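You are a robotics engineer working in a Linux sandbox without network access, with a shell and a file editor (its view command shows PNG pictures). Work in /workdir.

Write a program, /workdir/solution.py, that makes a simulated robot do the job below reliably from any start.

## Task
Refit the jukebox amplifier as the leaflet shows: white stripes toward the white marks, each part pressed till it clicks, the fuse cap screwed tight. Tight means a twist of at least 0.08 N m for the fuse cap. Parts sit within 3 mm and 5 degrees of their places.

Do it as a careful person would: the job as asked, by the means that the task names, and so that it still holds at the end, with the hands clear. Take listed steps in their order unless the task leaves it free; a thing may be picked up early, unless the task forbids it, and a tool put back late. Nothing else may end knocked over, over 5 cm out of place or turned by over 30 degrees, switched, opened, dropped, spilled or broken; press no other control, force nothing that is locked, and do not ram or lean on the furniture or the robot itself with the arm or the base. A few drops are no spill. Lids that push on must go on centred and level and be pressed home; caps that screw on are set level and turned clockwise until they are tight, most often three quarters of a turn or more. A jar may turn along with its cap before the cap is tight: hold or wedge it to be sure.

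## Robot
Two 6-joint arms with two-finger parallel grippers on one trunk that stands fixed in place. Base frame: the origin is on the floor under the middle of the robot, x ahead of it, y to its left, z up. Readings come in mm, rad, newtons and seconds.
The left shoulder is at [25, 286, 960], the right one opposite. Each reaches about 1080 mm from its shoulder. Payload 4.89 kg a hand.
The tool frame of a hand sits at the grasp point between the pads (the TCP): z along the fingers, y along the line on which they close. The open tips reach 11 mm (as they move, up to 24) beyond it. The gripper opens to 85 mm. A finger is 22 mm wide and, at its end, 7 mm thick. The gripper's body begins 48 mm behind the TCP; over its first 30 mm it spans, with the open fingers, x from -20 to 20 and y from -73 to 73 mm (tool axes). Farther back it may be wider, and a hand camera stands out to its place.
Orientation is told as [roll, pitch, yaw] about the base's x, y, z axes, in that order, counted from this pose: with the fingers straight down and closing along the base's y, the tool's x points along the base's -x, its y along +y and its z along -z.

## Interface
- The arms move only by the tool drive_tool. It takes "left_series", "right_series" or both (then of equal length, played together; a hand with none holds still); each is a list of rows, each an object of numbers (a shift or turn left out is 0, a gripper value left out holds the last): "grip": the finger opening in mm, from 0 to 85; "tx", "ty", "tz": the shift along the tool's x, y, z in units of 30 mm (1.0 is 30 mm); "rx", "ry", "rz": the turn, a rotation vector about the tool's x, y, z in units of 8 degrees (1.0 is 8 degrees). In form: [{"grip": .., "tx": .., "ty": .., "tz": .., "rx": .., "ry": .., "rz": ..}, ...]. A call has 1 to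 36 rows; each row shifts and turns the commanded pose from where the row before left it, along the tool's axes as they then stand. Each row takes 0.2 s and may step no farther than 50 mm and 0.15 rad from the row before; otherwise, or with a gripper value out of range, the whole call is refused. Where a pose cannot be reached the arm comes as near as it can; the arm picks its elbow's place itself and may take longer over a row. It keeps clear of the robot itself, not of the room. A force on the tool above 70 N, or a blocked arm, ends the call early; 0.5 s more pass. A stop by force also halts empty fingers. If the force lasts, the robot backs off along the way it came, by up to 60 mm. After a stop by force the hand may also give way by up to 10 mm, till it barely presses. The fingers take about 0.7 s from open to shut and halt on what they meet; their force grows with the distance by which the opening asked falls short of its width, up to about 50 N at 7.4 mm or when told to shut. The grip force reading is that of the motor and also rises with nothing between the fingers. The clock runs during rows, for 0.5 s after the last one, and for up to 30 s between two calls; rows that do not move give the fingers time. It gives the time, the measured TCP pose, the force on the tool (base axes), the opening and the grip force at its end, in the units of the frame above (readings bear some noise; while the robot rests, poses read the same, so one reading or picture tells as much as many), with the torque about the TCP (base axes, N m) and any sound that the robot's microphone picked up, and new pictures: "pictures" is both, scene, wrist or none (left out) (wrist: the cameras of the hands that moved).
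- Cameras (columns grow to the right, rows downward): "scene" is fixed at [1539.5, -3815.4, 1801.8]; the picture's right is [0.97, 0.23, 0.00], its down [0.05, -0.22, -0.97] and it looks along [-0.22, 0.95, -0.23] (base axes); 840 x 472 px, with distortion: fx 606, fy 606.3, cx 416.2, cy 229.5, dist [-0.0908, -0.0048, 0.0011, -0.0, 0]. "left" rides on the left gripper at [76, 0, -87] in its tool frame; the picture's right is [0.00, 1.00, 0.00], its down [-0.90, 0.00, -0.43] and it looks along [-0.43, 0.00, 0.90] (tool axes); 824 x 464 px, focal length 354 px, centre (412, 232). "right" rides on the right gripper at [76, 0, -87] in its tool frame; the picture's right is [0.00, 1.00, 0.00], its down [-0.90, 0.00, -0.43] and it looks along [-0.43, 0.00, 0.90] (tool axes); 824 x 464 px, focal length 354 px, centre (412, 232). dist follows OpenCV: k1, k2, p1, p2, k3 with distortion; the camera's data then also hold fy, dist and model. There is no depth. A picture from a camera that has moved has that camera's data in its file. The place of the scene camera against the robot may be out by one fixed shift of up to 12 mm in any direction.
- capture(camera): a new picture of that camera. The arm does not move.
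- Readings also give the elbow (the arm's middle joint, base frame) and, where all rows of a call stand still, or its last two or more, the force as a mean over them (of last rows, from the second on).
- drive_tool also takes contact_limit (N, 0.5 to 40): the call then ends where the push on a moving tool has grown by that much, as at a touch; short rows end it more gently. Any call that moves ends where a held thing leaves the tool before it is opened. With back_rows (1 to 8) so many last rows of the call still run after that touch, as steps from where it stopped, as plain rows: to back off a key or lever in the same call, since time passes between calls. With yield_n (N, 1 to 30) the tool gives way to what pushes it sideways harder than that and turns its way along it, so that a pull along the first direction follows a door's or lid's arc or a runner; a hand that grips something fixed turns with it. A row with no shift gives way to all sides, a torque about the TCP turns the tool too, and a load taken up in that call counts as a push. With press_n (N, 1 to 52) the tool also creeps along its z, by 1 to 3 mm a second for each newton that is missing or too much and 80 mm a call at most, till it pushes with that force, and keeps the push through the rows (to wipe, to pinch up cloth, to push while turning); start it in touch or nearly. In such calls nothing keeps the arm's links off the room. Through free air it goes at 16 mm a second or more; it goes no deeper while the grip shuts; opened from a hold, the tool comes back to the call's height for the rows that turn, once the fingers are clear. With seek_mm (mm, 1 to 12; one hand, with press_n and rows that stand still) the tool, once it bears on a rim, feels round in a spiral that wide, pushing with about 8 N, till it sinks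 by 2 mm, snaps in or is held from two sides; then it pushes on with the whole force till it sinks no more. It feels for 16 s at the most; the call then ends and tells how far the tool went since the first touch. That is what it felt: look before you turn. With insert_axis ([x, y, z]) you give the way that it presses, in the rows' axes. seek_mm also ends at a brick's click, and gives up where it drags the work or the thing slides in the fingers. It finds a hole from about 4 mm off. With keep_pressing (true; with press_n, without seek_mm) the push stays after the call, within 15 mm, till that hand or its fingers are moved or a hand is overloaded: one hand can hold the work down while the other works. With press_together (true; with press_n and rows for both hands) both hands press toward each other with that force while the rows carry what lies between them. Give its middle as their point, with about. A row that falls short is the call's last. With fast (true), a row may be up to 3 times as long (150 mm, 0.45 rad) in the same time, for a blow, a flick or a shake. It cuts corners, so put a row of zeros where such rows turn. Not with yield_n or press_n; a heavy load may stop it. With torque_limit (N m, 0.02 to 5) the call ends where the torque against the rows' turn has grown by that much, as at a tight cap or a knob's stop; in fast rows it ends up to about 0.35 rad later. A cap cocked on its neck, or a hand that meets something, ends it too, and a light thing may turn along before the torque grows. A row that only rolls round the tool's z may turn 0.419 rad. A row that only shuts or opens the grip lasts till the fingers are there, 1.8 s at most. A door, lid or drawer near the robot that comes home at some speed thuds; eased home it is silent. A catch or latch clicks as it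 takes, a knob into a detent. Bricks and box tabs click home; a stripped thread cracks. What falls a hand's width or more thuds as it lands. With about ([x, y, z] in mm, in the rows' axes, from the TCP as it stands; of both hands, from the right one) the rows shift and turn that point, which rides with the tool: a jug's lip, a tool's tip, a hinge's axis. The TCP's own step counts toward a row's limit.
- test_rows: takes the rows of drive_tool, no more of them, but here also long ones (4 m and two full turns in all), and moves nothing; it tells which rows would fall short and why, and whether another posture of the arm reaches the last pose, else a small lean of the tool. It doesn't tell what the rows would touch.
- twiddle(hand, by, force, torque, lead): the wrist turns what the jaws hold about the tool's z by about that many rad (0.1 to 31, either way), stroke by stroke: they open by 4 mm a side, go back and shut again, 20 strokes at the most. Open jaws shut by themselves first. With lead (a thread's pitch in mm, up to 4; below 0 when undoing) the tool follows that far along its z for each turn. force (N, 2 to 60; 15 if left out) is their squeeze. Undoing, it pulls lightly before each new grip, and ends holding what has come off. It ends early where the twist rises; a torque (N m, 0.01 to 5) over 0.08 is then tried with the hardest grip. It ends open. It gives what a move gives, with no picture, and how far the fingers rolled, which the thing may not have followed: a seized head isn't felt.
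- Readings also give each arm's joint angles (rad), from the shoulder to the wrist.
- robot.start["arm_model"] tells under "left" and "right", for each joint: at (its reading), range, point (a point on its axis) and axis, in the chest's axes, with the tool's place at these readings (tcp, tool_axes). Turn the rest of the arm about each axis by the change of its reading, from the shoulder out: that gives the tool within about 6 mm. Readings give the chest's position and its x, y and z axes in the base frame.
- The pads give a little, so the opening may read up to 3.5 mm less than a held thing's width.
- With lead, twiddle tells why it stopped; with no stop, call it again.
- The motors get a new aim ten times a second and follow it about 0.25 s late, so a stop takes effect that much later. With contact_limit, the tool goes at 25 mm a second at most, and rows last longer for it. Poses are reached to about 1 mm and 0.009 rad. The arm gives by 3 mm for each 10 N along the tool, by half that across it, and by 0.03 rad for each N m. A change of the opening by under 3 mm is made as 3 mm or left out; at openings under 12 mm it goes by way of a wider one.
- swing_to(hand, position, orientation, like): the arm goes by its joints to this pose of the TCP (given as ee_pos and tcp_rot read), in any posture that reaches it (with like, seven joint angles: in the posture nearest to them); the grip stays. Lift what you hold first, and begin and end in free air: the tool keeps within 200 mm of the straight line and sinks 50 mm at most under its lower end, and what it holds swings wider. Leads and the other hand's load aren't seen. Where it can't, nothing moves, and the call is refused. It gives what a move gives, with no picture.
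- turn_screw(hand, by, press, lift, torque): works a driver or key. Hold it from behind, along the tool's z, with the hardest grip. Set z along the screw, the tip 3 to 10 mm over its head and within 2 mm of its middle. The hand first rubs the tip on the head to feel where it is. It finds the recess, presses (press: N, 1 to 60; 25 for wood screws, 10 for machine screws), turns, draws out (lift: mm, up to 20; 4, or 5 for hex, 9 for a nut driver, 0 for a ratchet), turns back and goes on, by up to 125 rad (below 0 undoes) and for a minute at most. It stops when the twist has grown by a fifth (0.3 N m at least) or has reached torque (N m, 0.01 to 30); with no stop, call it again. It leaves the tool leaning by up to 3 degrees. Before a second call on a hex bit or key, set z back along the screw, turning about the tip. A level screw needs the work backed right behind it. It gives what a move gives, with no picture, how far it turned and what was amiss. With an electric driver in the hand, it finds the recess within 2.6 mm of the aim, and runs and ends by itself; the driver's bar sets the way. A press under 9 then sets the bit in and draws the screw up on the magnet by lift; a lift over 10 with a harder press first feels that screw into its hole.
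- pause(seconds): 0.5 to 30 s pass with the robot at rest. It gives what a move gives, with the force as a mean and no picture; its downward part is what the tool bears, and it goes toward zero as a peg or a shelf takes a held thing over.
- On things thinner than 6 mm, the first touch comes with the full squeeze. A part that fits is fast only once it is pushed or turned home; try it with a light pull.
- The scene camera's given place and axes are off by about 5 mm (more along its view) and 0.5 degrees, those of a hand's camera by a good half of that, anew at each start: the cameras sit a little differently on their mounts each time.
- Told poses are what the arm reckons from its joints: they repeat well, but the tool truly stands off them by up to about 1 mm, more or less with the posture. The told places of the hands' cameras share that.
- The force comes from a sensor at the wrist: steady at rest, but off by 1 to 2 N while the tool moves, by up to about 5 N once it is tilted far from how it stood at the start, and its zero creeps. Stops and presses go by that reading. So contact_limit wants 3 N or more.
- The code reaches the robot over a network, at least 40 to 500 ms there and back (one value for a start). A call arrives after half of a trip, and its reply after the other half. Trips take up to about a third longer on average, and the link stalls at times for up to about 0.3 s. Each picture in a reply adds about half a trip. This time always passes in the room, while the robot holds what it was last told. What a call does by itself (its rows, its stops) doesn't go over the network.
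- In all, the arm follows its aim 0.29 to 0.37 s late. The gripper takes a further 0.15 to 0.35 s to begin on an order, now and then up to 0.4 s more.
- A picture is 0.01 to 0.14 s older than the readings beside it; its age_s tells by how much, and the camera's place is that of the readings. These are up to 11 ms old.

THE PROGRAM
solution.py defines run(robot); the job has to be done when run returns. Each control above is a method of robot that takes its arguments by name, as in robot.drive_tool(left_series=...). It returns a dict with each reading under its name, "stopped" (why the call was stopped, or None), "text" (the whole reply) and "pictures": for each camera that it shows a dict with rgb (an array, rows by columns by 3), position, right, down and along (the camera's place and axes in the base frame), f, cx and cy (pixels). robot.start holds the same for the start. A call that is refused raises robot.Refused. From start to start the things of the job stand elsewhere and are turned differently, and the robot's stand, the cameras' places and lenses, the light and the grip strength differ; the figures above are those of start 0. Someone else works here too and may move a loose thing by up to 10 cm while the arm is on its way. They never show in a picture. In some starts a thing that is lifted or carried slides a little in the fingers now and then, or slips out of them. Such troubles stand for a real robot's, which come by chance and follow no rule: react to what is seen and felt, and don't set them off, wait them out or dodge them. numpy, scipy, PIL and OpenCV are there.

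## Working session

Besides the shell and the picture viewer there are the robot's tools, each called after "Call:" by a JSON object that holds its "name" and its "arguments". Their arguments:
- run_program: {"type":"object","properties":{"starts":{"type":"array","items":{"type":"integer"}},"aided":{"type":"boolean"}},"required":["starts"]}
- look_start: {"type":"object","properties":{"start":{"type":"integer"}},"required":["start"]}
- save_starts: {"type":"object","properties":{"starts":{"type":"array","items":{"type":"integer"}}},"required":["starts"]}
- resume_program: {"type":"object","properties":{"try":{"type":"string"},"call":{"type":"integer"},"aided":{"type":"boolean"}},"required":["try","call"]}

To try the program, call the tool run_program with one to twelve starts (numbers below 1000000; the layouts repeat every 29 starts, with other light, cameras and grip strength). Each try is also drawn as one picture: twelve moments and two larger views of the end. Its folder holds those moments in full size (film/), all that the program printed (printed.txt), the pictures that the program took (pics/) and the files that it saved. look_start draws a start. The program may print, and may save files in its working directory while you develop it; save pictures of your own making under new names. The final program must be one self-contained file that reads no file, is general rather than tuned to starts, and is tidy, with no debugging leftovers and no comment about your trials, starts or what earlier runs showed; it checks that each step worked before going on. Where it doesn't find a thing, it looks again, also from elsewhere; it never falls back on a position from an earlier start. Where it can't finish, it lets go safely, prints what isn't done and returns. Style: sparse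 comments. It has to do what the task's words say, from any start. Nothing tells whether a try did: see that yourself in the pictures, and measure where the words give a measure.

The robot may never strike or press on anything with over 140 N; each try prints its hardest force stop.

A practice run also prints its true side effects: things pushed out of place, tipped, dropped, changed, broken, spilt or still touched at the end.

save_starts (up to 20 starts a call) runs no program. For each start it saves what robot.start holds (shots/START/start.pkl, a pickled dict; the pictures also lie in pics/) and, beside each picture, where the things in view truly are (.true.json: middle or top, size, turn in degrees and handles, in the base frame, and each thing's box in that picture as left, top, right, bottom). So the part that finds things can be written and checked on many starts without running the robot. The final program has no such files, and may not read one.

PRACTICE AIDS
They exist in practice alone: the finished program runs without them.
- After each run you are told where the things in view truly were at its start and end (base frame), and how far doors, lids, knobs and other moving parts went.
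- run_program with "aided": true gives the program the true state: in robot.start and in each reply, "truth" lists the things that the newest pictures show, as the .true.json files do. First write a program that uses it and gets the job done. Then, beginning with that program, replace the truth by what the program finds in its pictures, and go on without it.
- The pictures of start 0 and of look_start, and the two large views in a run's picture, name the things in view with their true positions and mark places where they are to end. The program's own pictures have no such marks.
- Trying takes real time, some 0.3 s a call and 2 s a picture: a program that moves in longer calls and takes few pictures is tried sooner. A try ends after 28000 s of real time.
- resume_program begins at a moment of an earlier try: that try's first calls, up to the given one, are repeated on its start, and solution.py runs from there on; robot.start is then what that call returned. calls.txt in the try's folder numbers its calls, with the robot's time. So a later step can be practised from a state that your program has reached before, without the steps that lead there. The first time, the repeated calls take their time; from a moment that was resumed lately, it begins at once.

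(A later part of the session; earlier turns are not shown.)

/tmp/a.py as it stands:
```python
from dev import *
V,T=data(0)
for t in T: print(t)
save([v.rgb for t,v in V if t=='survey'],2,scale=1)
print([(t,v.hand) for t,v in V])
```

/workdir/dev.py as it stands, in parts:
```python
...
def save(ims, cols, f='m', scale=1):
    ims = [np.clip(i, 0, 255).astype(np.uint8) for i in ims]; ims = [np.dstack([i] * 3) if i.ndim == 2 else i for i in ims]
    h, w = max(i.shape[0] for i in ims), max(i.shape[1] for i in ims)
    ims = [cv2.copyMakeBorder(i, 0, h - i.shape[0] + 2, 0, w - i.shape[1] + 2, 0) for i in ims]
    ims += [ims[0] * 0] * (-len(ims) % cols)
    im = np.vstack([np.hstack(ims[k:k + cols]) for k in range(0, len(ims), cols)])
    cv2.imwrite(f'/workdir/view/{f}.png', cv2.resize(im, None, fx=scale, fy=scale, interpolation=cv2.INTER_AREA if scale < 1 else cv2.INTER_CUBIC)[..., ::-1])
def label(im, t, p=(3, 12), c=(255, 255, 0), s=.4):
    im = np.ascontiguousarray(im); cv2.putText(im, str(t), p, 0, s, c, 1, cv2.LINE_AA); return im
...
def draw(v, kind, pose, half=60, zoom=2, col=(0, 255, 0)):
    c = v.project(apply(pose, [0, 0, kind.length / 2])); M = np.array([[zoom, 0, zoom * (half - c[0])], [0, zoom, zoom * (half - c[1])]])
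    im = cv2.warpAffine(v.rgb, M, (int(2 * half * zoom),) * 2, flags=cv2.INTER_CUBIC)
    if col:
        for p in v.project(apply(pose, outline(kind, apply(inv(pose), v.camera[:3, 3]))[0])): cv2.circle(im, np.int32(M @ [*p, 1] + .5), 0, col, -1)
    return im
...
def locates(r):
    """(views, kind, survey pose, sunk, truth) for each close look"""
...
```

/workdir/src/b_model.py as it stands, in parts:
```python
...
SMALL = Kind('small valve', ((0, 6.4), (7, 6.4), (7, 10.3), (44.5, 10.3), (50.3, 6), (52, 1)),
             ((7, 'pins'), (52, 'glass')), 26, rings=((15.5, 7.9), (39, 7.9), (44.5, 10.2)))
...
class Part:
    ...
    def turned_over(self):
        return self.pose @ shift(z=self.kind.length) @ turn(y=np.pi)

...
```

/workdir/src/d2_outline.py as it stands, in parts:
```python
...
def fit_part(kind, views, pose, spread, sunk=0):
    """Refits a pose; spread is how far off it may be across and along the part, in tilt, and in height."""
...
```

```bash
cd /workdir && cat src/f_plans.py
```

```text
# ---------------------------------------------------------------- planning grasps and poses

BACK_OFF = 55   # from where a hand comes straight at a part
LIFT = 35
PLAY = 16       # by how much the fingers open beyond a part's width


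@dataclass
class Grasps:
    """Ways to hold a part."""
    pose: np.ndarray    # of the tool, in the part's frame
    width: np.ndarray
    cost: np.ndarray

    def __len__(self):
        return len(self.cost)

    def __getitem__(self, index):
        return Grasps(self.pose[index], self.width[index], self.cost[index])

    def __add__(self, other):
        return Grasps(*(np.concatenate(pair) for pair in zip(vars(self).values(), vars(other).values())))

    def rolled(self, angles, costs=0):
        i, k = combos(np.arange(len(self)), np.arange(len(angles)))
        return Grasps(turn(z=angles)[k] @ self.pose[i], self.width[i], self.cost[i] + (costs + 0 * angles)[k])

    def hands(self, play, back=0, place=np.eye(4)):
        """The spheres of the hands round a part at a place, opened by play and drawn back."""
        own = np.array([hand_balls(min(round(width + play), 85)) for width in self.width])
        return np.concatenate([apply(place @ self.pose @ shift(z=-back), own[..., :3]), own[..., 3:]], -1)


@cache
def grasps(kind, end, pitches):
    """Grasps from a part's +x side. At pitch 0 the hand comes from the given end, and those that keep to it cost least."""
    pitch, s, dip = (a[:, None] for a in combos(np.radians(pitches), np.arange(-12, kind.length + 13), (2, 4, 7, 11)))
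    slant = pitch if end == 'top' else np.pi - pitch
    sin, cos, z = np.sin(slant), np.cos(slant), np.arange(0.25, kind.length, 0.5)
    beyond = (dip - 11 * np.abs(cos)) / np.maximum(sin, 0.01)
    behind = (z - s) * cos + beyond
    on_pad = np.minimum(11 - np.abs((z - s) * sin), np.minimum(behind, 37 - behind))
    width = 2 * (kind.radius(z) * (on_pad > -1.5)).max(1, keepdims=True)
    contact = ((on_pad > 0) & (2 * kind.radius(z) > np.maximum(width - 0.6, 1.4 * kind.girth))).sum(1) / 2
    pitch, s, dip, slant, beyond, width = (a[:, 0] for a in (pitch, s, dip, slant, beyond, width))
    pose = shift(z=s) @ turn(y=np.pi + slant) @ shift(z=beyond - tip(width))

    corners = apply(pose, vector(np.array([-11, 11]), 0, tip(width)[:, None]))[..., 2] - kind.split
    spare = corners.min(1) if end == 'top' else -corners.max(1)
    cost = np.maximum(12 - contact, 0) / 6 + np.interp(dip, (2, 4, 11), (1.6, 0.6, 0)) + np.abs(spare - 1.5) / 20 + np.clip(1 - spare, 0, 8) / 2
    cost += np.interp(pitch / DEG, (0, 16, 45, 70, 90, 135), (0, 3, 0.2, 0, 0.2, 4))
    found = Grasps(pose, width, cost)[(contact >= 3.5) & (np.abs(beyond) < 16)]
    found = found[gap_to_balls(found.hands(0)[:, -14:], kind.balls()) > 2]
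    return found + Grasps(found.pose @ turn(z=np.pi), found.width, found.cost)


def top_grasps(kind):
    sets = [grasps(kind, 'top', (pitch,)) for pitch in (0, 8, 16)]
    best = [found[found.cost < found.cost.min() + 0.8] for found in sets]
    return best[0][:len(best[0]) // 2] + best[1] + best[2]


def end_to_end(kind):
    """Grasps of a short part by its two ends, from its +x side."""
    lean, aside, dip, roll = combos(np.arange(-45, 46, 9) * DEG, np.arange(-8, 9, 2), (0, 2, 4, 8), (0, np.pi))
    pose = (shift(y=aside, z=kind.length / 2) @ turn(z=lean) @ turn(y=-np.pi / 2) @ turn(z=np.pi / 2 + roll)
            @ shift(z=dip - tip(min(kind.length, 85))))
    found = Grasps(pose, 0 * lean + kind.length, 8 + np.abs(aside) / 6 + np.abs(lean) - np.minimum(dip, 4) / 3)
    return found[found.width < 72]


def fingertips(tools, opening):
    """The corners of the fingers' ends."""
    x, side, thick = combos((-11, 0, 11), (-1, 1), (0, 7.5))
    opening = np.minimum(opening, 85)[..., None]
    return apply(tools, vector(x, side * (opening / 2 + thick), tip(opening)))


def lowest_tip(tools, opening):
    return fingertips(tools, opening)[..., 2].min(-1)


def cheapest(costs, test, limit=3000):
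    """Yields the indices that pass a test, the cheapest first."""
    order = np.argsort(costs, kind='stable')[:min(np.isfinite(costs).sum(), limit)]
    for k in range(0, len(order), 50):
        yield from order[k:k + 50][test(order[k:k + 50])]


def strain(q):
    """A cost for postures near the arm's limits."""
    return (np.maximum(0.4 - np.minimum(q - JOINTS_LOW, JOINTS_HIGH - q), 0) * [2, 2, 1, 2, 2, 1]).sum(-1)


class Planner(Mover):
    """Chooses where to look from, and how and where to hold things."""

    def travel(self, arm, q):
        return 0.1 * norm((q - arm.q) * [2, 2, 2, 1, 1, 0.5], axis=-1) + strain(q)

    def lookout(self, arm, target, along, distance, roll):
        """The cost and the tool pose of the view that comes nearest to the one asked."""
        tilt, azimuth, rolls, far = combos(np.arange(1, 62, 10) * DEG, circle(12), circle(16), (1, 1.15, 1.4))
        ray = vector(np.sin(tilt) * np.cos(azimuth), np.sin(tilt) * np.sin(azimuth), -np.cos(tilt))
        poses = aimed(target, ray, distance * far, rolls)
        q = arm.chain.joints(poses)
        cost = 3 * norm(ray - unit(along), axis=1) + 2 * (far - 1) + self.travel(arm, q)
        if roll is not None:
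            cost += np.abs(wrap(rolls - roll))

        def good(i):
            seen = self.scene.grid is None or self.scene.in_sight((poses[i] @ EYE)[:, :3, 3], target)
            return seen & (self.gaps(arm.balls(q[i], 85)) > 20)

        return next(((cost[i], poses[i]) for i in cheapest(cost, good)), (np.inf, None))

    def seating_paths(self, arm, seat, tools):
        """Joint angles over a seat and at it, and whether the arm gets there."""
        return arm.reaches(shift(z=np.array([seat.mouth - seat.z + 15, 0, -12])) @ tools[:, None])

    def seatable(self, arm, seat, any_roll=True):
        """The grasps from which an arm can fit a part."""
        base, rolls = top_grasps(seat.kind), circle(24)
        if seat.kind is FUSE_CAP:
            base = base[base.pose[:, 2, 2] < -0.999]
        found, home = base.rolled(rolls), self.scene.chassis @ seat.pose()
        q, good = self.seating_paths(arm, seat, home @ found.pose)
        good &= (q[:, 0, 2] > JOINTS_LOW[2] + 0.1) & (np.abs(q[:, 0, 5]) < JOINTS_HIGH[5] - 0.2)
        if good.any():
            links = arm.chain.forward(q[good, 1])[1]
            good[good] = self.gaps(np.concatenate([found[good].hands(8, 0, home), links], 1)) > 1.4
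        return base[good.reshape(len(base), -1).any(1)].rolled(rolls) if any_roll else found[good]

    def seating(self, arm, seat):
        """The tool pose that has the arm's load at home, or None."""
        yaws = circle(72)[[36]] if arm.load.stripe_seen else circle(72)
        tools = self.scene.chassis @ seat.pose() @ turn(z=yaws) @ inv(arm.load.pose)
        q, good = self.seating_paths(arm, seat, tools)
        good &= tools[:, 2, 2] < -np.cos((4 if seat.kind is FUSE_CAP else 22) * DEG)
        if not good.any():
            return None
        gaps = self.gaps(arm.balls(q[good, 1], arm.held_width + 8, loaded=False))
        cost = self.travel(arm, q[good, 0]) - np.minimum(gaps, 12) / 8
        return tools[good][np.argmin(cost + 100 * (gaps < -0.5))] if gaps.max() > -0.5 else None

    def plan_pick(self, part, seatable):
        """The cost, the arm, the grasp and the fingers' play for picking up a part, or None."""
        options = []
        for arm in self.arms:
            if part.upright:
                found = seatable[arm] + top_grasps(part.kind).rolled(circle(24), 4)
            else:
                end = 'foot' if len(seatable[self.other(arm)]) else 'top'
                up, leans = np.arctan2(part.pose[2, 1], part.pose[2, 0]), np.arange(-40, 41, 5) * DEG
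                found = grasps(part.kind, end, (45, 60, 75, 90, 105, 120, 135)).rolled(up + leans, 2 * np.abs(leans))
                found += end_to_end(part.kind).rolled(np.array([up]))
                found.cost += 2 * (end == 'top')
            options += [(cost, arm, *rest) for cost, *rest in self.picks(arm, part, found)]
        return min(options, key=lambda option: option[0], default=None)

    def picks(self, arm, part, found):
        """Yields the best of some grasps for wide fingers, for narrow ones, and for ones that push loose things aside."""
        found = found[lowest_tip(part.pose @ found.pose, found.width) > self.scene.table + 0.4]
        tools = (part.pose @ found.pose)[:, None]
        q, good = arm.reaches(np.concatenate([tools @ shift(z=np.array([-BACK_OFF, -15, 0])), shift(z=LIFT) @ tools], 1))
        if not good.any():
            return
        found, q = found[good], q[good, :3]
        costs = found.cost + self.travel(arm, q[:, 0])
        for play, margin, squeeze, extra in ((PLAY, 2, 0, 0), (8, 1.5, 0, 1), (5, 1, 0, 2), (5, 1, 3.5, 4)):
            def clear(i):
                hands = np.stack([found[i].hands(play, back, part.pose) for back in (BACK_OFF, 15, 0)], 1)
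                balls = np.concatenate([hands, arm.chain.forward(q[i])[1]], 2)
                return (self.gaps(balls, [part], squeeze, margin) > margin).all(1)

            tips = fingertips(part.pose @ found.pose, found.width + play)
            room = self.gaps(np.pad(tips, ((0, 0), (0, 0), (0, 1))), [part], squeeze, margin) > margin
            for i in itertools.islice(cheapest(np.where(room, costs, np.inf), clear), 1):
                yield costs[i] + extra, found[i], play
                if costs[i] < costs.min() + 1:
                    return

    def plan_drag(self, part):
        """The arm, the pose of its shut fingertips on a lying part, and a pull that gives the part more room."""
        scene, kind, balls = self.scene, part.kind, part.balls()
        along = unit(part.pose[:3, 2] * [1, 1, 0])
        place = frame(part.centre + kind.radius(kind.length / 2) * UP, np.column_stack([along, np.cross(UP, along), UP]))
        pulls = vector(*combos((-50, -30, 0, 30, 50), (-16, 0, 16)), 0) @ place[:3, :3].T
        free = (scene.bare | scene.covered(part.solids(), 8)) & ~scene.covered(scene.furniture(), 0)
        way = balls[:, :3] + pulls[:, None, None] * np.array([0, 0.5, 1])[:, None, None]
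        room = sample(scene.distance_from(~free), scene.grid.cells(way)) - balls[:, 3]
        far = np.min([norm((part.centre + pulls - arm.chain.base)[:, :2], axis=1) for arm in self.arms], axis=0)
        cost = np.maximum(far - 880, 0) / 8 - np.minimum(room[:, 2], 25).mean(1) + 100 * (norm(pulls, axis=1) < 1)
        cost += 3 * np.maximum(np.minimum(room[0, 0].min(), 0) - room.min((1, 2)), 0)

        lean, pitch, yaw, aside = combos(np.arange(-40, 41, 10) * DEG, np.arange(-45, 46, 15) * DEG, circle(4), (0, -3, 3))
        tools = turn(x=lean) @ turn(y=pitch) @ turn(z=yaw) @ DOWN
        tips = fingertips(tools, np.zeros(1))
        low = tips[..., 2:] < tips[..., 2:].min(1, keepdims=True) + 0.5
        flat = (lean == 0) & (pitch == 0)
        tools = place @ shift(y=aside * flat) @ frame(-(tips * low).sum(1) / low.sum(1)) @ tools
        for pull in pulls[np.argsort(cost)[:4]]:
            for arm in self.arms:
                q, good = arm.reaches(frame([LIFT * UP, 0 * UP, pull, pull + LIFT * UP]) @ tools[:, None])
                tilt = np.where(good, np.abs(lean) + np.abs(pitch) + np.abs(aside) / 10, np.inf)
                for i in cheapest(tilt, lambda i: (self.gaps(arm.balls(q[i], 0), [part]) > 1).all(1)):
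                    return arm, tools[i], pull
        raise Failed('the part cannot be reached')

    def spots(self, count, low, high):
        """Random poses over the table, and costs that favour those low over its bare middle."""
        scene = self.scene
        inland = scene.distance_from(~scene.top)
        rows, columns = np.nonzero(inland > 30)
        k = self.random.integers(len(rows), size=count)
        cell, height = (rows[k], columns[k]), self.random.uniform(low, high, count)
        cost = height / 150 + np.maximum(120 - inland[cell], 0) / 80 + 1.0 * scene.covered(scene.furniture(), 30)[cell]
        axes = Rotation.from_quat(self.random.normal(size=(count, 4))).as_matrix()
        return frame(scene.grid.point(*cell) + height[:, None] * UP, axes), cost

    def room_between(self, giver, wanted):
        """The least gap between the hands while the other one takes the giver's load by each grasp."""
        held = Grasps(inv(giver.load.pose)[None], np.array([giver.held_width]), np.zeros(1))
        pairs = [(wanted.hands(*way), held.hands(0)[0]) for way in ((PLAY, 15), (PLAY, 0), (0, 0))]
        pairs += [(wanted.hands(0), held.hands(10, back)[0]) for back in (0, 15)]
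        return np.min([gap_to_balls(*pair) for pair in pairs], axis=0)

    def plan_hand_over(self, giver, wanted):
        """The giver's tool pose and the grasp by which the other hand takes its load, or None."""
        taker, held = self.other(giver), inv(giver.load.pose)
        crosswise = 0.3 * np.abs(wanted.pose[:, :3, 1] @ held[:3, 1])
        roomy = list(itertools.islice(cheapest(wanted.cost + crosswise, lambda i: self.room_between(giver, wanted[i]) > 2), 60))
        if not roomy:
            return None
        roomy = wanted[np.array(roomy)]
        roomy.cost -= np.minimum(self.room_between(giver, roomy), 8) / 8
        poses, cost = self.spots(40000, 50, 320)
        poses, grasp = poses @ shift(z=-giver.load.kind.length / 2), roomy[self.random.integers(len(roomy), size=len(cost))]
        keep = (np.maximum((poses @ held)[:, 2, 2], (poses @ grasp.pose)[:, 2, 2]) < 0.2)
        poses, grasp, cost = poses[keep], grasp[keep], cost[keep]
        way = shift(z=np.array([0, -BACK_OFF]))
        qg, good_giver = giver.reaches((poses @ held)[:, None] @ way)
        qt, good_taker = taker.reaches((poses @ grasp.pose)[:, None] @ way)
        cost = np.where(good_giver & good_taker, cost + grasp.cost + self.travel(giver, qg[:, 0]) + strain(qt[:, 0]), np.inf)

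        def clear(i):
            a, b = giver.balls(qg[i]), taker.balls(qt[i], roomy.width.max() + PLAY)
            apart = np.minimum(gap_to_balls(a[..., -15:, :], b), gap_to_balls(b[..., -15:, :], a))
            return (np.min([self.gaps(a), self.gaps(b), apart], axis=0) > 18).all(1)

        return next(((poses[i] @ held, grasp[i]) for i in cheapest(cost, clear)), None)

    def plan_showing(self, holder):
        """Poses for the holder and for the other hand, whose camera sees the load as the holder rolls it."""
        viewer = self.other(holder)
        poses, cost = self.spots(4000, 120, 330)
        q = holder.chain.joints(poses)
        q[:, 5] = 0 * q[:, 5] + holder.q[5]
        spun = np.repeat(q[:, None], 10, 1)
        spun[..., 5] = circle(10)
        cost = np.where(poses[:, 2, 2] < 0.1, cost + 3 * self.travel(holder, q), np.inf)
        azimuth, rise, roll = combos(circle(12), (5 * DEG, 20 * DEG), circle(12))
        for i in itertools.islice(cheapest(cost, lambda i: (self.gaps(holder.balls(spun[i])) > 15).all(1)), 30):
            tool, swept = holder.chain.forward(q[i])[0], holder.balls(spun[i]).reshape(-1, 4)
            ray = -vector(np.cos(azimuth) * np.cos(rise), np.sin(azimuth) * np.cos(rise), np.sin(rise)) @ tool[:3, :3].T
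            target = apply(tool @ holder.load.pose, [0, 0, 0.4 * holder.load.kind.length])
            views = aimed(target, ray, 155, roll)
            qv = viewer.chain.joints(views)

            def clear(k):
                balls = viewer.balls(qv[k], 85)
                return np.minimum(self.gaps(balls), gap_to_balls(balls, swept)) > 14

            for k in cheapest(np.where(ray[:, 2] < -0.5, ray[:, 2] + self.travel(viewer, qv), np.inf), clear):
                return tool, views[k]
        raise Failed('no place to look the part over')

    def plan_put_down(self, arm):
        """The tool pose that rests the load on bare table, in both arms' reach if it can be."""
        scene, load = self.scene, arm.load
        poses, cost = self.spots(30000, 0, 0)
        room = sample(scene.distance_from(~scene.bare), scene.grid.cells(poses[:, :3, 3])) - load.kind.length / 2
        far = np.max([norm((poses[:, :3, 3] - a.chain.base)[:, :2], axis=1) for a in self.arms], axis=0)
        yaw, roll = self.random.uniform(-np.pi, np.pi, (2, len(cost)))
        off = self.random.choice([0, 0, 0, 0, -1, 1], len(cost)) * self.random.uniform(0, 1.2, len(cost))
        pitch = off + (0 if load.kind.flat else np.pi / 2)
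        poses = frame(poses[:, :3, 3]) @ turn(z=yaw) @ turn(y=pitch) @ turn(z=roll) @ shift(z=-load.kind.length / 2)
        z, r = np.transpose(load.kind.profile)
        lowest = (poses[:, 2, 3, None] + z * np.cos(pitch)[:, None] - r * np.abs(np.sin(pitch))[:, None]).min(1)
        tools = shift(z=scene.table - lowest) @ poses @ inv(load.pose)
        drop = np.maximum(scene.table + 1 - lowest_tip(tools, np.array([arm.held_width])), 0)
        tools = shift(z=drop) @ tools
        q, good = arm.reaches(np.stack([shift(z=LIFT) @ tools, tools, tools @ shift(z=-BACK_OFF)], 1))
        cost += np.maximum(far - 800, 0) / 50 + np.maximum(50 - room, 0) / 20 + 8 * np.abs(off) + drop / 2 + 2 * tools[:, 2, 2]
        cost = np.where(good & (room > 5) & (tools[:, 2, 2] < -0.6), cost + self.travel(arm, q[:, 0]), np.inf)

        def clear(i):
            return (self.gaps(arm.balls(q[i], min(arm.held_width + 12, 85), loaded=False), floor=2) > 2).all(1)

        return next((tools[i] for i in cheapest(cost, clear)), None)
```

```bash
cd /workdir && cat src/g_job.py
```

```text
# ---------------------------------------------------------------- the job

ATTEMPTS = 6
HARDEST_PUSH = 56


class Fitter(Planner):
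    """Finds the parts, carries them from hand to hand and fits them."""

    # Looking

    def look(self, wishes, arms=None):
        """Takes a view for each (target, direction, distance, roll), with the arm that suits it best."""
        plans = []
        for wish in wishes:
            options = [(*self.lookout(arm, *wish), arm) for arm in arms or self.arms]
            plans.append(min(options, key=lambda option: option[0]))
        views = []
        for arm in self.arms:
            for pose in [pose for _, pose, chosen in plans if chosen is arm and pose is not None]:
                if arm.opening < 80:
                    self.grip(arm, 85)
                self.park(self.other(arm))
                self.go(arm, pose)
                views.append(self.picture(arm))
        return views

    def bearing(self):
        return np.arctan2(*self.scene.bench()[1::-1, 1])

    def overview(self, tilt=0):
        bench = self.scene.bench()
        places = [(-260, -170), (-260, 70), (-30, 70), (-30, -170), (200, -170), (200, 70), (430, 70), (430, -170)]
        along = unit(tilt * bench[:3, 1] - UP)
        return self.look([(apply(bench, [*place, 0]), along, 400, self.bearing()) for place in places])

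    def find_chassis(self, views):
        """Finds the chassis, and on it the true places of both hand cameras."""
        scene = self.scene
        scene.grid = None
        scene.chassis, match = spot_chassis(views, scene.table)
        if match < 0.3:
            views += self.look([(vector(700, y, scene.table), -UP, 450, 0) for y in (-500, -170, 170, 500)])
            scene.chassis, match = spot_chassis(views, scene.table)
        views += self.overview()
        scene.lay_out(views, calibrate(views, spot_chassis(views, scene.table)[0])[0])
        close, ahead = [], self.bearing()
        for arm in self.arms:
            wishes = [(apply(scene.bench(), [-30, -20, 60]), vector(np.cos(ahead + side), np.sin(ahead + side), 0) * lean - UP,
                       distance, ahead + roll)
                      for distance, lean, side, roll in ((270, 0, 0, 0), (200, 0.35, 0, np.pi / 2), (190, 0.45, np.pi / 2, np.pi),
                                                         (200, 0.35, 0, -np.pi / 2), (170, 0.45, -np.pi / 2, 0))]
            close += self.look(wishes, [arm])
        chassis, sightings = calibrate(views + close, scene.chassis)
        if min(sightings.values()) < 4:
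            raise Failed('a camera does not see the sockets')
        del close
        scene.lay_out(views, chassis)
        scene.find_parts(views)

    def take_stock(self, tilt):
        views = self.overview(tilt)
        self.scene.lay_out(views, self.scene.chassis)
        self.scene.find_parts(views)

    def locate(self, part):
        """Looks closely at a resting part from both ends, and at its neighbours."""
        scene, centre = self.scene, part.centre
        along = unit(part.pose[:3, 0 if part.upright else 2] * [1, 1, 0])
        arm = min(self.arms, key=lambda arm: norm(centre - arm.chain.base))
        views = self.look([(centre, 0.55 * side * along - UP, 175, None) for side in (-1, 1)], [arm])
        scene.refresh(views, centre)
        if scene.rate(views, part) < LIKELY:
            scene.parts.remove(part)
            scene.mistaken.append(part)
            raise Failed('it is not where it was seen')
        for other in scene.parts:
            if other is not part and gap_to_balls(other.balls(), part.balls()) < 40:
                before = other.pose
                if scene.rate(views, other) < LIKELY:
                    other.pose = before
        scene.map_clutter()
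        return views

    def roll_to(self, arm, eye, azimuth):
        """Rolls a hand till the eye sees it from an azimuth about the tool's z."""
        rolls = np.linspace(JOINTS_LOW[5], JOINTS_HIGH[5], 240) - arm.q[5]
        q = arm.q + np.outer(rolls, np.eye(6)[5])
        x, y, _ = apply(inv(arm.chain.forward(q)[0]), [eye])[:, 0].T
        best = rolls[np.abs(wrap(np.arctan2(y, x) - azimuth)).argmin()]
        sense = np.sign((inv(arm.chain.forward(q[0])[0]) @ arm.chain.forward(q[1])[0])[1, 0])
        steps = np.linspace(0, sense * best, int(abs(best) / 0.3) + 2)[1:]
        self.follow(arm, arm.aim @ turn(z=np.r_[steps, steps[-1]]))

    def inspect(self, holder):
        """Shows the load to the other hand's camera, to learn how it sits in the fingers."""
        viewer, load = self.other(holder), holder.load
        stand, lookout = self.plan_showing(holder)
        self.go(holder, stand)
        self.grip(viewer, 85)
        self.go(viewer, lookout)
        eye, views = (viewer.measured @ EYE)[:3, 3], []
        for azimuth in (90, 180, -90, 0) if load.kind.keyed else (90, -90):
            self.roll_to(holder, eye, azimuth * DEG)
            views.append(self.picture(viewer))
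        if fit_held(holder, views + [self.picture(holder)]) < LIKELY:
            raise Failed('the hand does not hold what it should')
        if load.kind.keyed:
            load.pose = load.pose @ turn(z=find_stripe(holder, views))
            self.roll_to(holder, eye, np.arctan2(*load.pose[1::-1, 0]))
            load.pose = load.pose @ turn(z=centre_stripe(holder, self.picture(viewer)))
            load.stripe_seen = True
        self.park(viewer)

    # Picking up and passing on

    def hold(self, arm, part, width):
        """Shuts the fingers on a part and checks that they have it."""
        self.grip(arm, 0)
        if not -5 < arm.opening - width < 3.5:
            self.grip(arm, width + PLAY)
            raise Failed('the fingers missed it')
        pose = inv(arm.measured) @ part.pose
        arm.load, arm.held_width = Part(part.kind, centred(pose, part.kind, width), 0, part.stripe_seen), width

    def release(self, arm, play):
        arm.load = None
        self.grip(arm, arm.held_width + play)

    def approach(self, arm, pose, slack=2.5):
        """Goes straight to a pose and stops at a touch."""
        if not self.straight(arm, pose, 8, contact_limit=6) and norm(arm.measured[:3, 3] - pose[:3, 3]) > slack:
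            self.straight(arm, pose @ shift(z=-BACK_OFF))
            raise Failed('something is in the way')

    def drag(self, part):
        arm, pose, pull = self.plan_drag(part)
        self.grip(arm, 0)
        self.go(arm, shift(z=LIFT) @ pose)
        if not self.straight(arm, shift(z=-3) @ pose, 3, contact_limit=3):
            self.straight(arm, shift(z=-1) @ arm.aim)
        self.straight(arm, frame(pull) @ arm.aim, 3)
        self.straight(arm, shift(z=LIFT) @ arm.aim, 4)
        part.pose = frame(pull) @ part.pose

    def pick(self, seat, seatable):
        """Picks up a part for a seat, and gives the arm that holds it."""
        scene = self.scene
        parts = [part for part in scene.parts if part.kind is seat.kind]
        if not parts:
            scene.mistaken = []
            raise Failed('none is in sight')
        part = max(parts, key=lambda part: min(self.gaps(part.balls(), [part], floor=40), 15))
        views = self.locate(part)
        plan = self.plan_pick(part, seatable)
        if not plan or plan[0] > 10:
            self.drag(part)
            raise Failed('it had to be drawn clear first')
        _, arm, grasp, play = plan
        tool = part.pose @ grasp.pose
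        self.grip(arm, grasp.width + play)
        self.go(arm, tool @ shift(z=-BACK_OFF))
        if has_moved(part, self.picture(arm)):
            raise Failed('it has been moved')
        self.approach(arm, tool)
        self.hold(arm, part, grasp.width)
        scene.remove(part)
        self.straight(arm, shift(z=LIFT) @ arm.aim, 10)
        return arm

    def hand_over(self, giver, wanted):
        """Passes the load to the other hand by one of the wanted grasps; tells whether there was a way to."""
        taker = self.other(giver)
        for _ in range(3):
            plan = len(wanted) and self.plan_hand_over(giver, wanted)
            if not plan:
                return False
            meeting, grasp = plan
            self.go(giver, meeting)
            self.grip(taker, grasp.width + PLAY)
            self.go(taker, giver.measured @ giver.load.pose @ grasp.pose @ shift(z=-BACK_OFF))
            fit_held(giver, [self.picture(giver), self.picture(taker)])
            part = Part(giver.load.kind, giver.measured @ giver.load.pose, 0, giver.load.stripe_seen)
            if self.room_between(giver, grasp[None])[0] > 1 and taker.reaches((part.pose @ grasp.pose)[None, None])[1][0]:
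                self.straight(taker, part.pose @ grasp.pose @ shift(z=-BACK_OFF / 2))
                self.approach(taker, part.pose @ grasp.pose, 1.5)
                self.hold(taker, part, grasp.width)
                self.release(giver, 10)
                self.straight(giver, giver.aim @ shift(z=-BACK_OFF))
                return True
        return False

    def put_down(self, arm):
        pose, load = self.plan_put_down(arm), arm.load
        if pose is None:
            raise Failed('there is no room to put it down')
        self.go(arm, shift(z=LIFT) @ pose)
        self.straight(arm, shift(z=-2) @ pose, 5, contact_limit=3)
        self.release(arm, 12)
        self.scene.parts.append(Part(load.kind, arm.measured @ load.pose))
        self.scene.bare &= ~self.scene.covered(self.scene.parts[-1].solids(), 2)
        self.straight(arm, arm.aim @ shift(z=-BACK_OFF), 10)

    def fetch(self, seat):
        """Gets a part into a hand that can fit it; gives that arm and its pose with the part at home."""
        kind = seat.kind
        seatable = {arm: self.seatable(arm, seat) for arm in self.arms}
        arm = next((arm for arm in self.arms if arm.load), None) or self.pick(seat, seatable)
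        for _ in range(8):
            other = self.other(arm)
            if self.seating(arm, seat) is not None:
                self.inspect(arm)
                if (pose := self.seating(arm, seat)) is not None:
                    return arm, pose
            wanted = self.seatable(other, seat, False) if arm.load.stripe_seen else seatable[other]
            by_foot = grasps(kind, 'foot', (45, 60, 75, 90))
            by_foot = by_foot[(by_foot.cost < by_foot.cost.min() + 1.5) & (not kind.flat)].rolled(circle(8))
            endwise = abs(arm.load.pose[2, 2]) > 0.9
            if self.hand_over(arm, wanted) or (endwise or len(seatable[arm])) and self.hand_over(arm, by_foot):
                arm = other
            else:
                self.put_down(arm)
                arm = self.pick(seat, seatable)
        raise Failed('no hand gets a fitting hold of it')

    # Fitting

    def push(self, arm, deepest, zero, hardest=HARDEST_PUSH):
        """Pushes down, harder step by step, till something clicks or the tool is too deep; then eases off."""
        clicks = self.clicks
        while self.clicks == clicks and (force := arm.force - zero)[2] < hardest - 3 and arm.measured[2, 3] > deepest:
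            if not self.straight(arm, shift(z=-np.clip(0.3 * (hardest - force[2]), 1.5, 5)) @ arm.aim, 2):
                break
        for _ in range(3):
            if (force := arm.force - zero)[2] > 9 or norm(force[:2]) > 6:
                self.straight(arm, shift(*0.12 * force[:2], 0.27 * max(force[2] - 4, 0)) @ arm.aim, 4)

    def lower(self, arm, seat, home):
        """Lets the load down into its seat, feeling for the hole if need be; gives the force reading in free air."""
        top, rest = seat.mouth - seat.z + 15, 5 * (seat.kind is FUSE_CAP)
        self.go(arm, next(pose for pose in shift(z=np.array([max(top, 85), top + 15, top])) @ home
                          if arm.reaches(pose[None, None])[1][0]))
        home[:2, 3] += socket_offset(self.picture(arm), self.scene.chassis)
        self.straight(arm, shift(z=top - 5) @ home)
        self.drive(arm, [{}])
        zero, lag = arm.force, (arm.aim - arm.measured)[:3, 3]
        self.straight(arm, shift(*lag[:2], rest - 1) @ home, 3, contact_limit=3.5)
        touch = arm.measured[2, 3]
        if touch > home[2, 3] + rest + 3.5 and seat.kind is not FUSE:
            self.push(arm, touch - 2.5, zero, 20)
        if arm.measured[2, 3] > max(home[2, 3] + rest + 3.5, touch - 2.5):
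            if self.drive(arm, [{}] * 5, press_n=10, seek_mm=4, insert_axis=list(-home[2, :3])):
                arm.aim = frame((zero - arm.force) * [0.15, 0.15, 0.3]) @ arm.measured
        return zero

    def withdraw(self, arm, seat):
        self.straight(arm, shift(z=seat.kind.length - seat.kind.split + 25) @ arm.aim, 10)

    def insert(self, arm, seat, home):
        kind, clicks = seat.kind, self.clicks
        zero = self.lower(arm, seat, home)
        if kind not in (FUSE, FUSE_CAP) and self.clicks == clicks and arm.measured[2, 3] - home[2, 3] < seat.mouth - seat.z - 2:
            self.push(arm, home[2, 3] - 4, zero)
        height = arm.measured[2, 3] - home[2, 3]
        if self.clicks == clicks and height > (8 if kind is FUSE_CAP else 3.5 if kind is FUSE else -2):
            self.straight(arm, shift(z=seat.mouth - seat.z + 15) @ home, 5)
            raise Failed('it does not go in')
        self.release(arm, 8)
        if kind is FUSE_CAP:
            self.screw(arm, seat)
        self.withdraw(arm, seat)
        if kind not in (FUSE, FUSE_CAP) and self.clicks == clicks:
            self.press_on_top(arm, seat)

    def press_on_top(self, arm, seat):
        """Presses a part home with the shut fingertips."""
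        clicks, top = self.clicks, apply(self.scene.chassis @ seat.pose(), [0, 0, seat.kind.length])
        self.grip(arm, 0)
        pose = frame(top, arm.aim[:3, :3]) @ shift(z=-tip(0))
        self.straight(arm, shift(z=18) @ pose)
        zero = arm.force
        self.straight(arm, shift(z=-3) @ pose, 3, contact_limit=4)
        self.push(arm, pose[2, 3] - 6, zero)
        self.straight(arm, shift(z=30) @ pose)
        if self.clicks == clicks:
            raise Failed('it does not click home')

    def screw(self, arm, seat):
        axis = (self.scene.chassis @ seat.pose())[:3, 3]
        self.straight(arm, frame([*axis[:2], arm.aim[2, 3]], arm.aim[:3, :3]))
        for _ in range(5):
            reply = self.take(self.robot.twiddle(hand=arm.name, by=12, force=20, torque=0.2, lead=1.5))
            arm.aim = arm.measured
            if 'twist' in str(reply['stopped']):
                return
        raise Failed('it does not get tight')

    def fit(self, seat):
        for attempt in range(ATTEMPTS):
            try:
                if attempt and not any(arm.load for arm in self.arms):
                    self.take_stock(0.3 * (attempt % 3 - 1))
                arm, home = self.fetch(seat)
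                self.insert(arm, seat, home)
                self.scene.fitted.append(seat)
                return
            except Failed as trouble:
                print(f'{seat.kind.name}: {trouble}')
        raise Failed(f'the {seat.kind.name} could not be fitted')


def run(robot):
    fitter = Fitter(robot, Scene())
    fitter.find_chassis([fitter.view(arm, robot.start['pictures'][arm.name]) for arm in fitter.arms])
    for seat in JOB:
        fitter.fit(seat)
    for arm in fitter.arms:
        fitter.park(arm)
```

```bash
cd /workdir && cat t/f.py t/a.py t/g.py && ls runs && ls t && ./py t/f.py
```

```text
from dev import *
ims=[]
for r in ('023_start28','023_start19'):
  for V,k,p,sunk,t,_ in locates(r):
    if k is SHIELD:
        P,e=max((fit_part(k,V,q,(3,.1,1.5)) for q in (p,Part(k,p).turned_over())),key=lambda f:f[1])
        for v in V: ims.append(label(draw(v,k,P,85,1.5),'%.2f %s'%(e,(Part(k,P).centre-t['centre']).round(1))))
save(ims,6)
from dev import *
import resource
GT=pickle.load(open('data/gt.pkl','rb')); os.makedirs('data/sc',exist_ok=True)
for s in map(int,sys.argv[1:]):
    V,T,C=data(s,True); V=[v for t,v in V if t!='calib']; t0=time.time()
    S=Scene(); S.lay_out(V,C); t1=time.time(); found=set(); S.find_parts(V); bad=[]; e=0
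    for p in S.parts:
        g=[i for i,g in enumerate(GT[s]) if NAME[g[0]] is p.kind and norm(np.array(g[4]['centre'])-p.centre)<8]; found|=set(g)
        if not g: bad.append((p.kind.name,p.centre.round()))
        else: e=max(e,norm(np.array(GT[s][g[0]][4]['centre'])-p.centre))
    print(s,'%.0f+%.0f s, %d MB, err %.1f'%(t1-t0,time.time()-t1,resource.getrusage(0).ru_maxrss/1000,e),[(g[0],g[4]['tilt']) for i,g in enumerate(GT[s]) if i not in found],bad)
    pickle.dump(S,open(f'data/sc/{s}.pkl','wb'))
from dev import *
class A: pass
for r in sys.argv[1:]:
  d,L=runlog(r); G=[l for l in L if l['tag'][-1:]==('inspect',) and NAME[list(l['loads'].values())[0][0]].keyed]
  for i in range(0,len(G)-5,6):
    g=G[i:i+6]; V=[lview(l) for l in g]; h,(k,p,w)=list(g[0]['loads'].items())[0]; a=A(); a.name=h; a.load=Part(NAME[k],p)
    sc=fit_held(a,V[:5]); f=find_stripe(a,V[:4]); a.load.pose=a.load.pose@turn(z=f)
    try: c=centre_stripe(a,V[5])
    except Failed: c=np.nan
    a.load.pose=a.load.pose@turn(z=np.nan_to_num(c))
    hv=[l for l in L if l['n']>g[-1]['n']][0]
    if hv['tag'][-1]=='lower':
        P=hv['view']['tools'][h]@a.load.pose; t=min(truth(hv['truth'],k),key=lambda t:norm(t['centre']-P[:3,3]))
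        print(r,k,'%.2f fine %.1f  yaw err %.1f'%(sc,c/DEG,wrap(np.arctan2(P[1,0],P[0,0])+np.pi/2-t['yaw']*DEG)/DEG))
002_start1
004_start0
005_start0
006_start0
007_start0
008_start0
009_start0
010_start0
011_start0
012_start0
013_start0
014_start0
015_start0
016_start0
017_start0
018_start0
018_start11
019_start0
019_start1
019_start10
019_start11
019_start2
019_start3
019_start4
019_start5
019_start6
019_start7
019_start8
019_start9
020_start12
020_start13
020_start14
020_start15
020_start16
020_start17
020_start18
020_start19
020_start20
021_start21
021_start22
021_start23
021_start24
021_start25
021_start26
021_start27
021_start28
022_start0
023_start1
023_start10
023_start11
023_start14
023_start19
023_start2
023_start23
023_start28
023_start4
023_start5
023_start6
023_start8
a.py
b.py
c.py
d.py
e.py
f.py
g.py
gt.py
r.py
```

View /workdir/view/m.png

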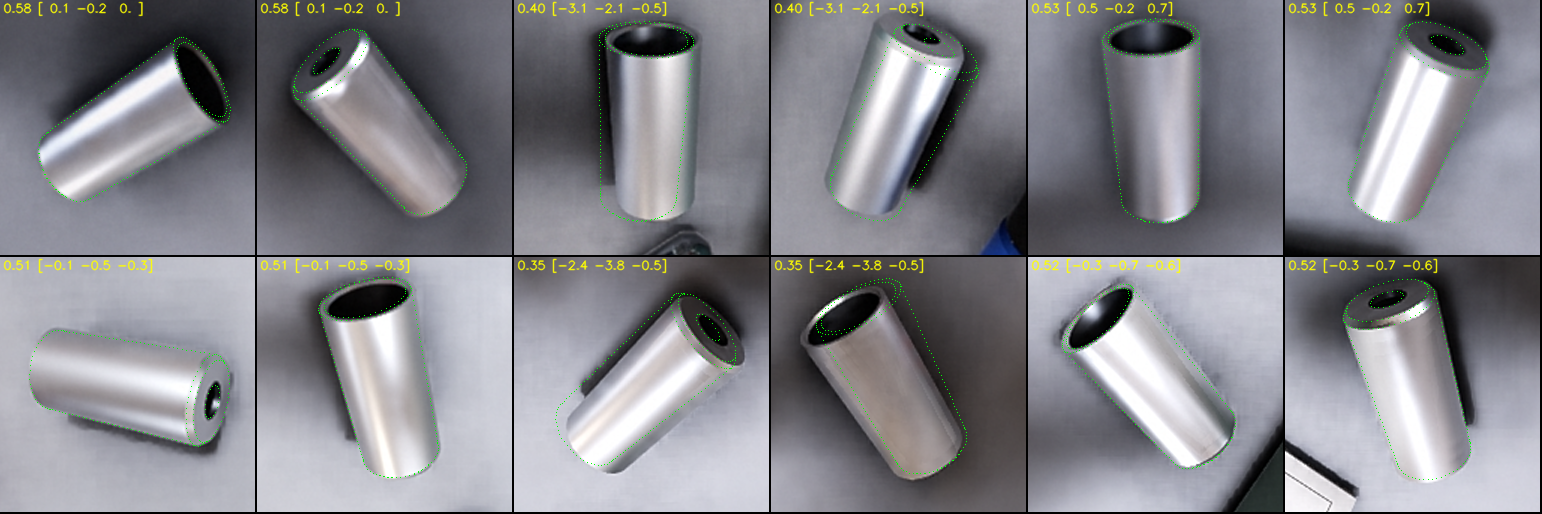

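```bash
cd /workdir && cat > t/f.py <<'E'
from dev import *
ims=[]
for r in ('023_start28','023_start19','022_start0'):
  for V,k,p,sunk,t,_ in locates(r):
    if k is SMALL:
        F=[fit_part(k,V,q,(3,.1,1.5)) for q in (p,Part(k,p).turned_over())]
        P,e=max(F,key=lambda f:f[1])
        for v in V: ims.append(label(draw(v,k,P,70,1.8),'%.2f %.2f %s'%(F[0][1],F[1][1],(Part(k,P).centre-t['centre']).round(1))))
save(ims,6)
E
./py t/f.py
```

```text
(no output)
```

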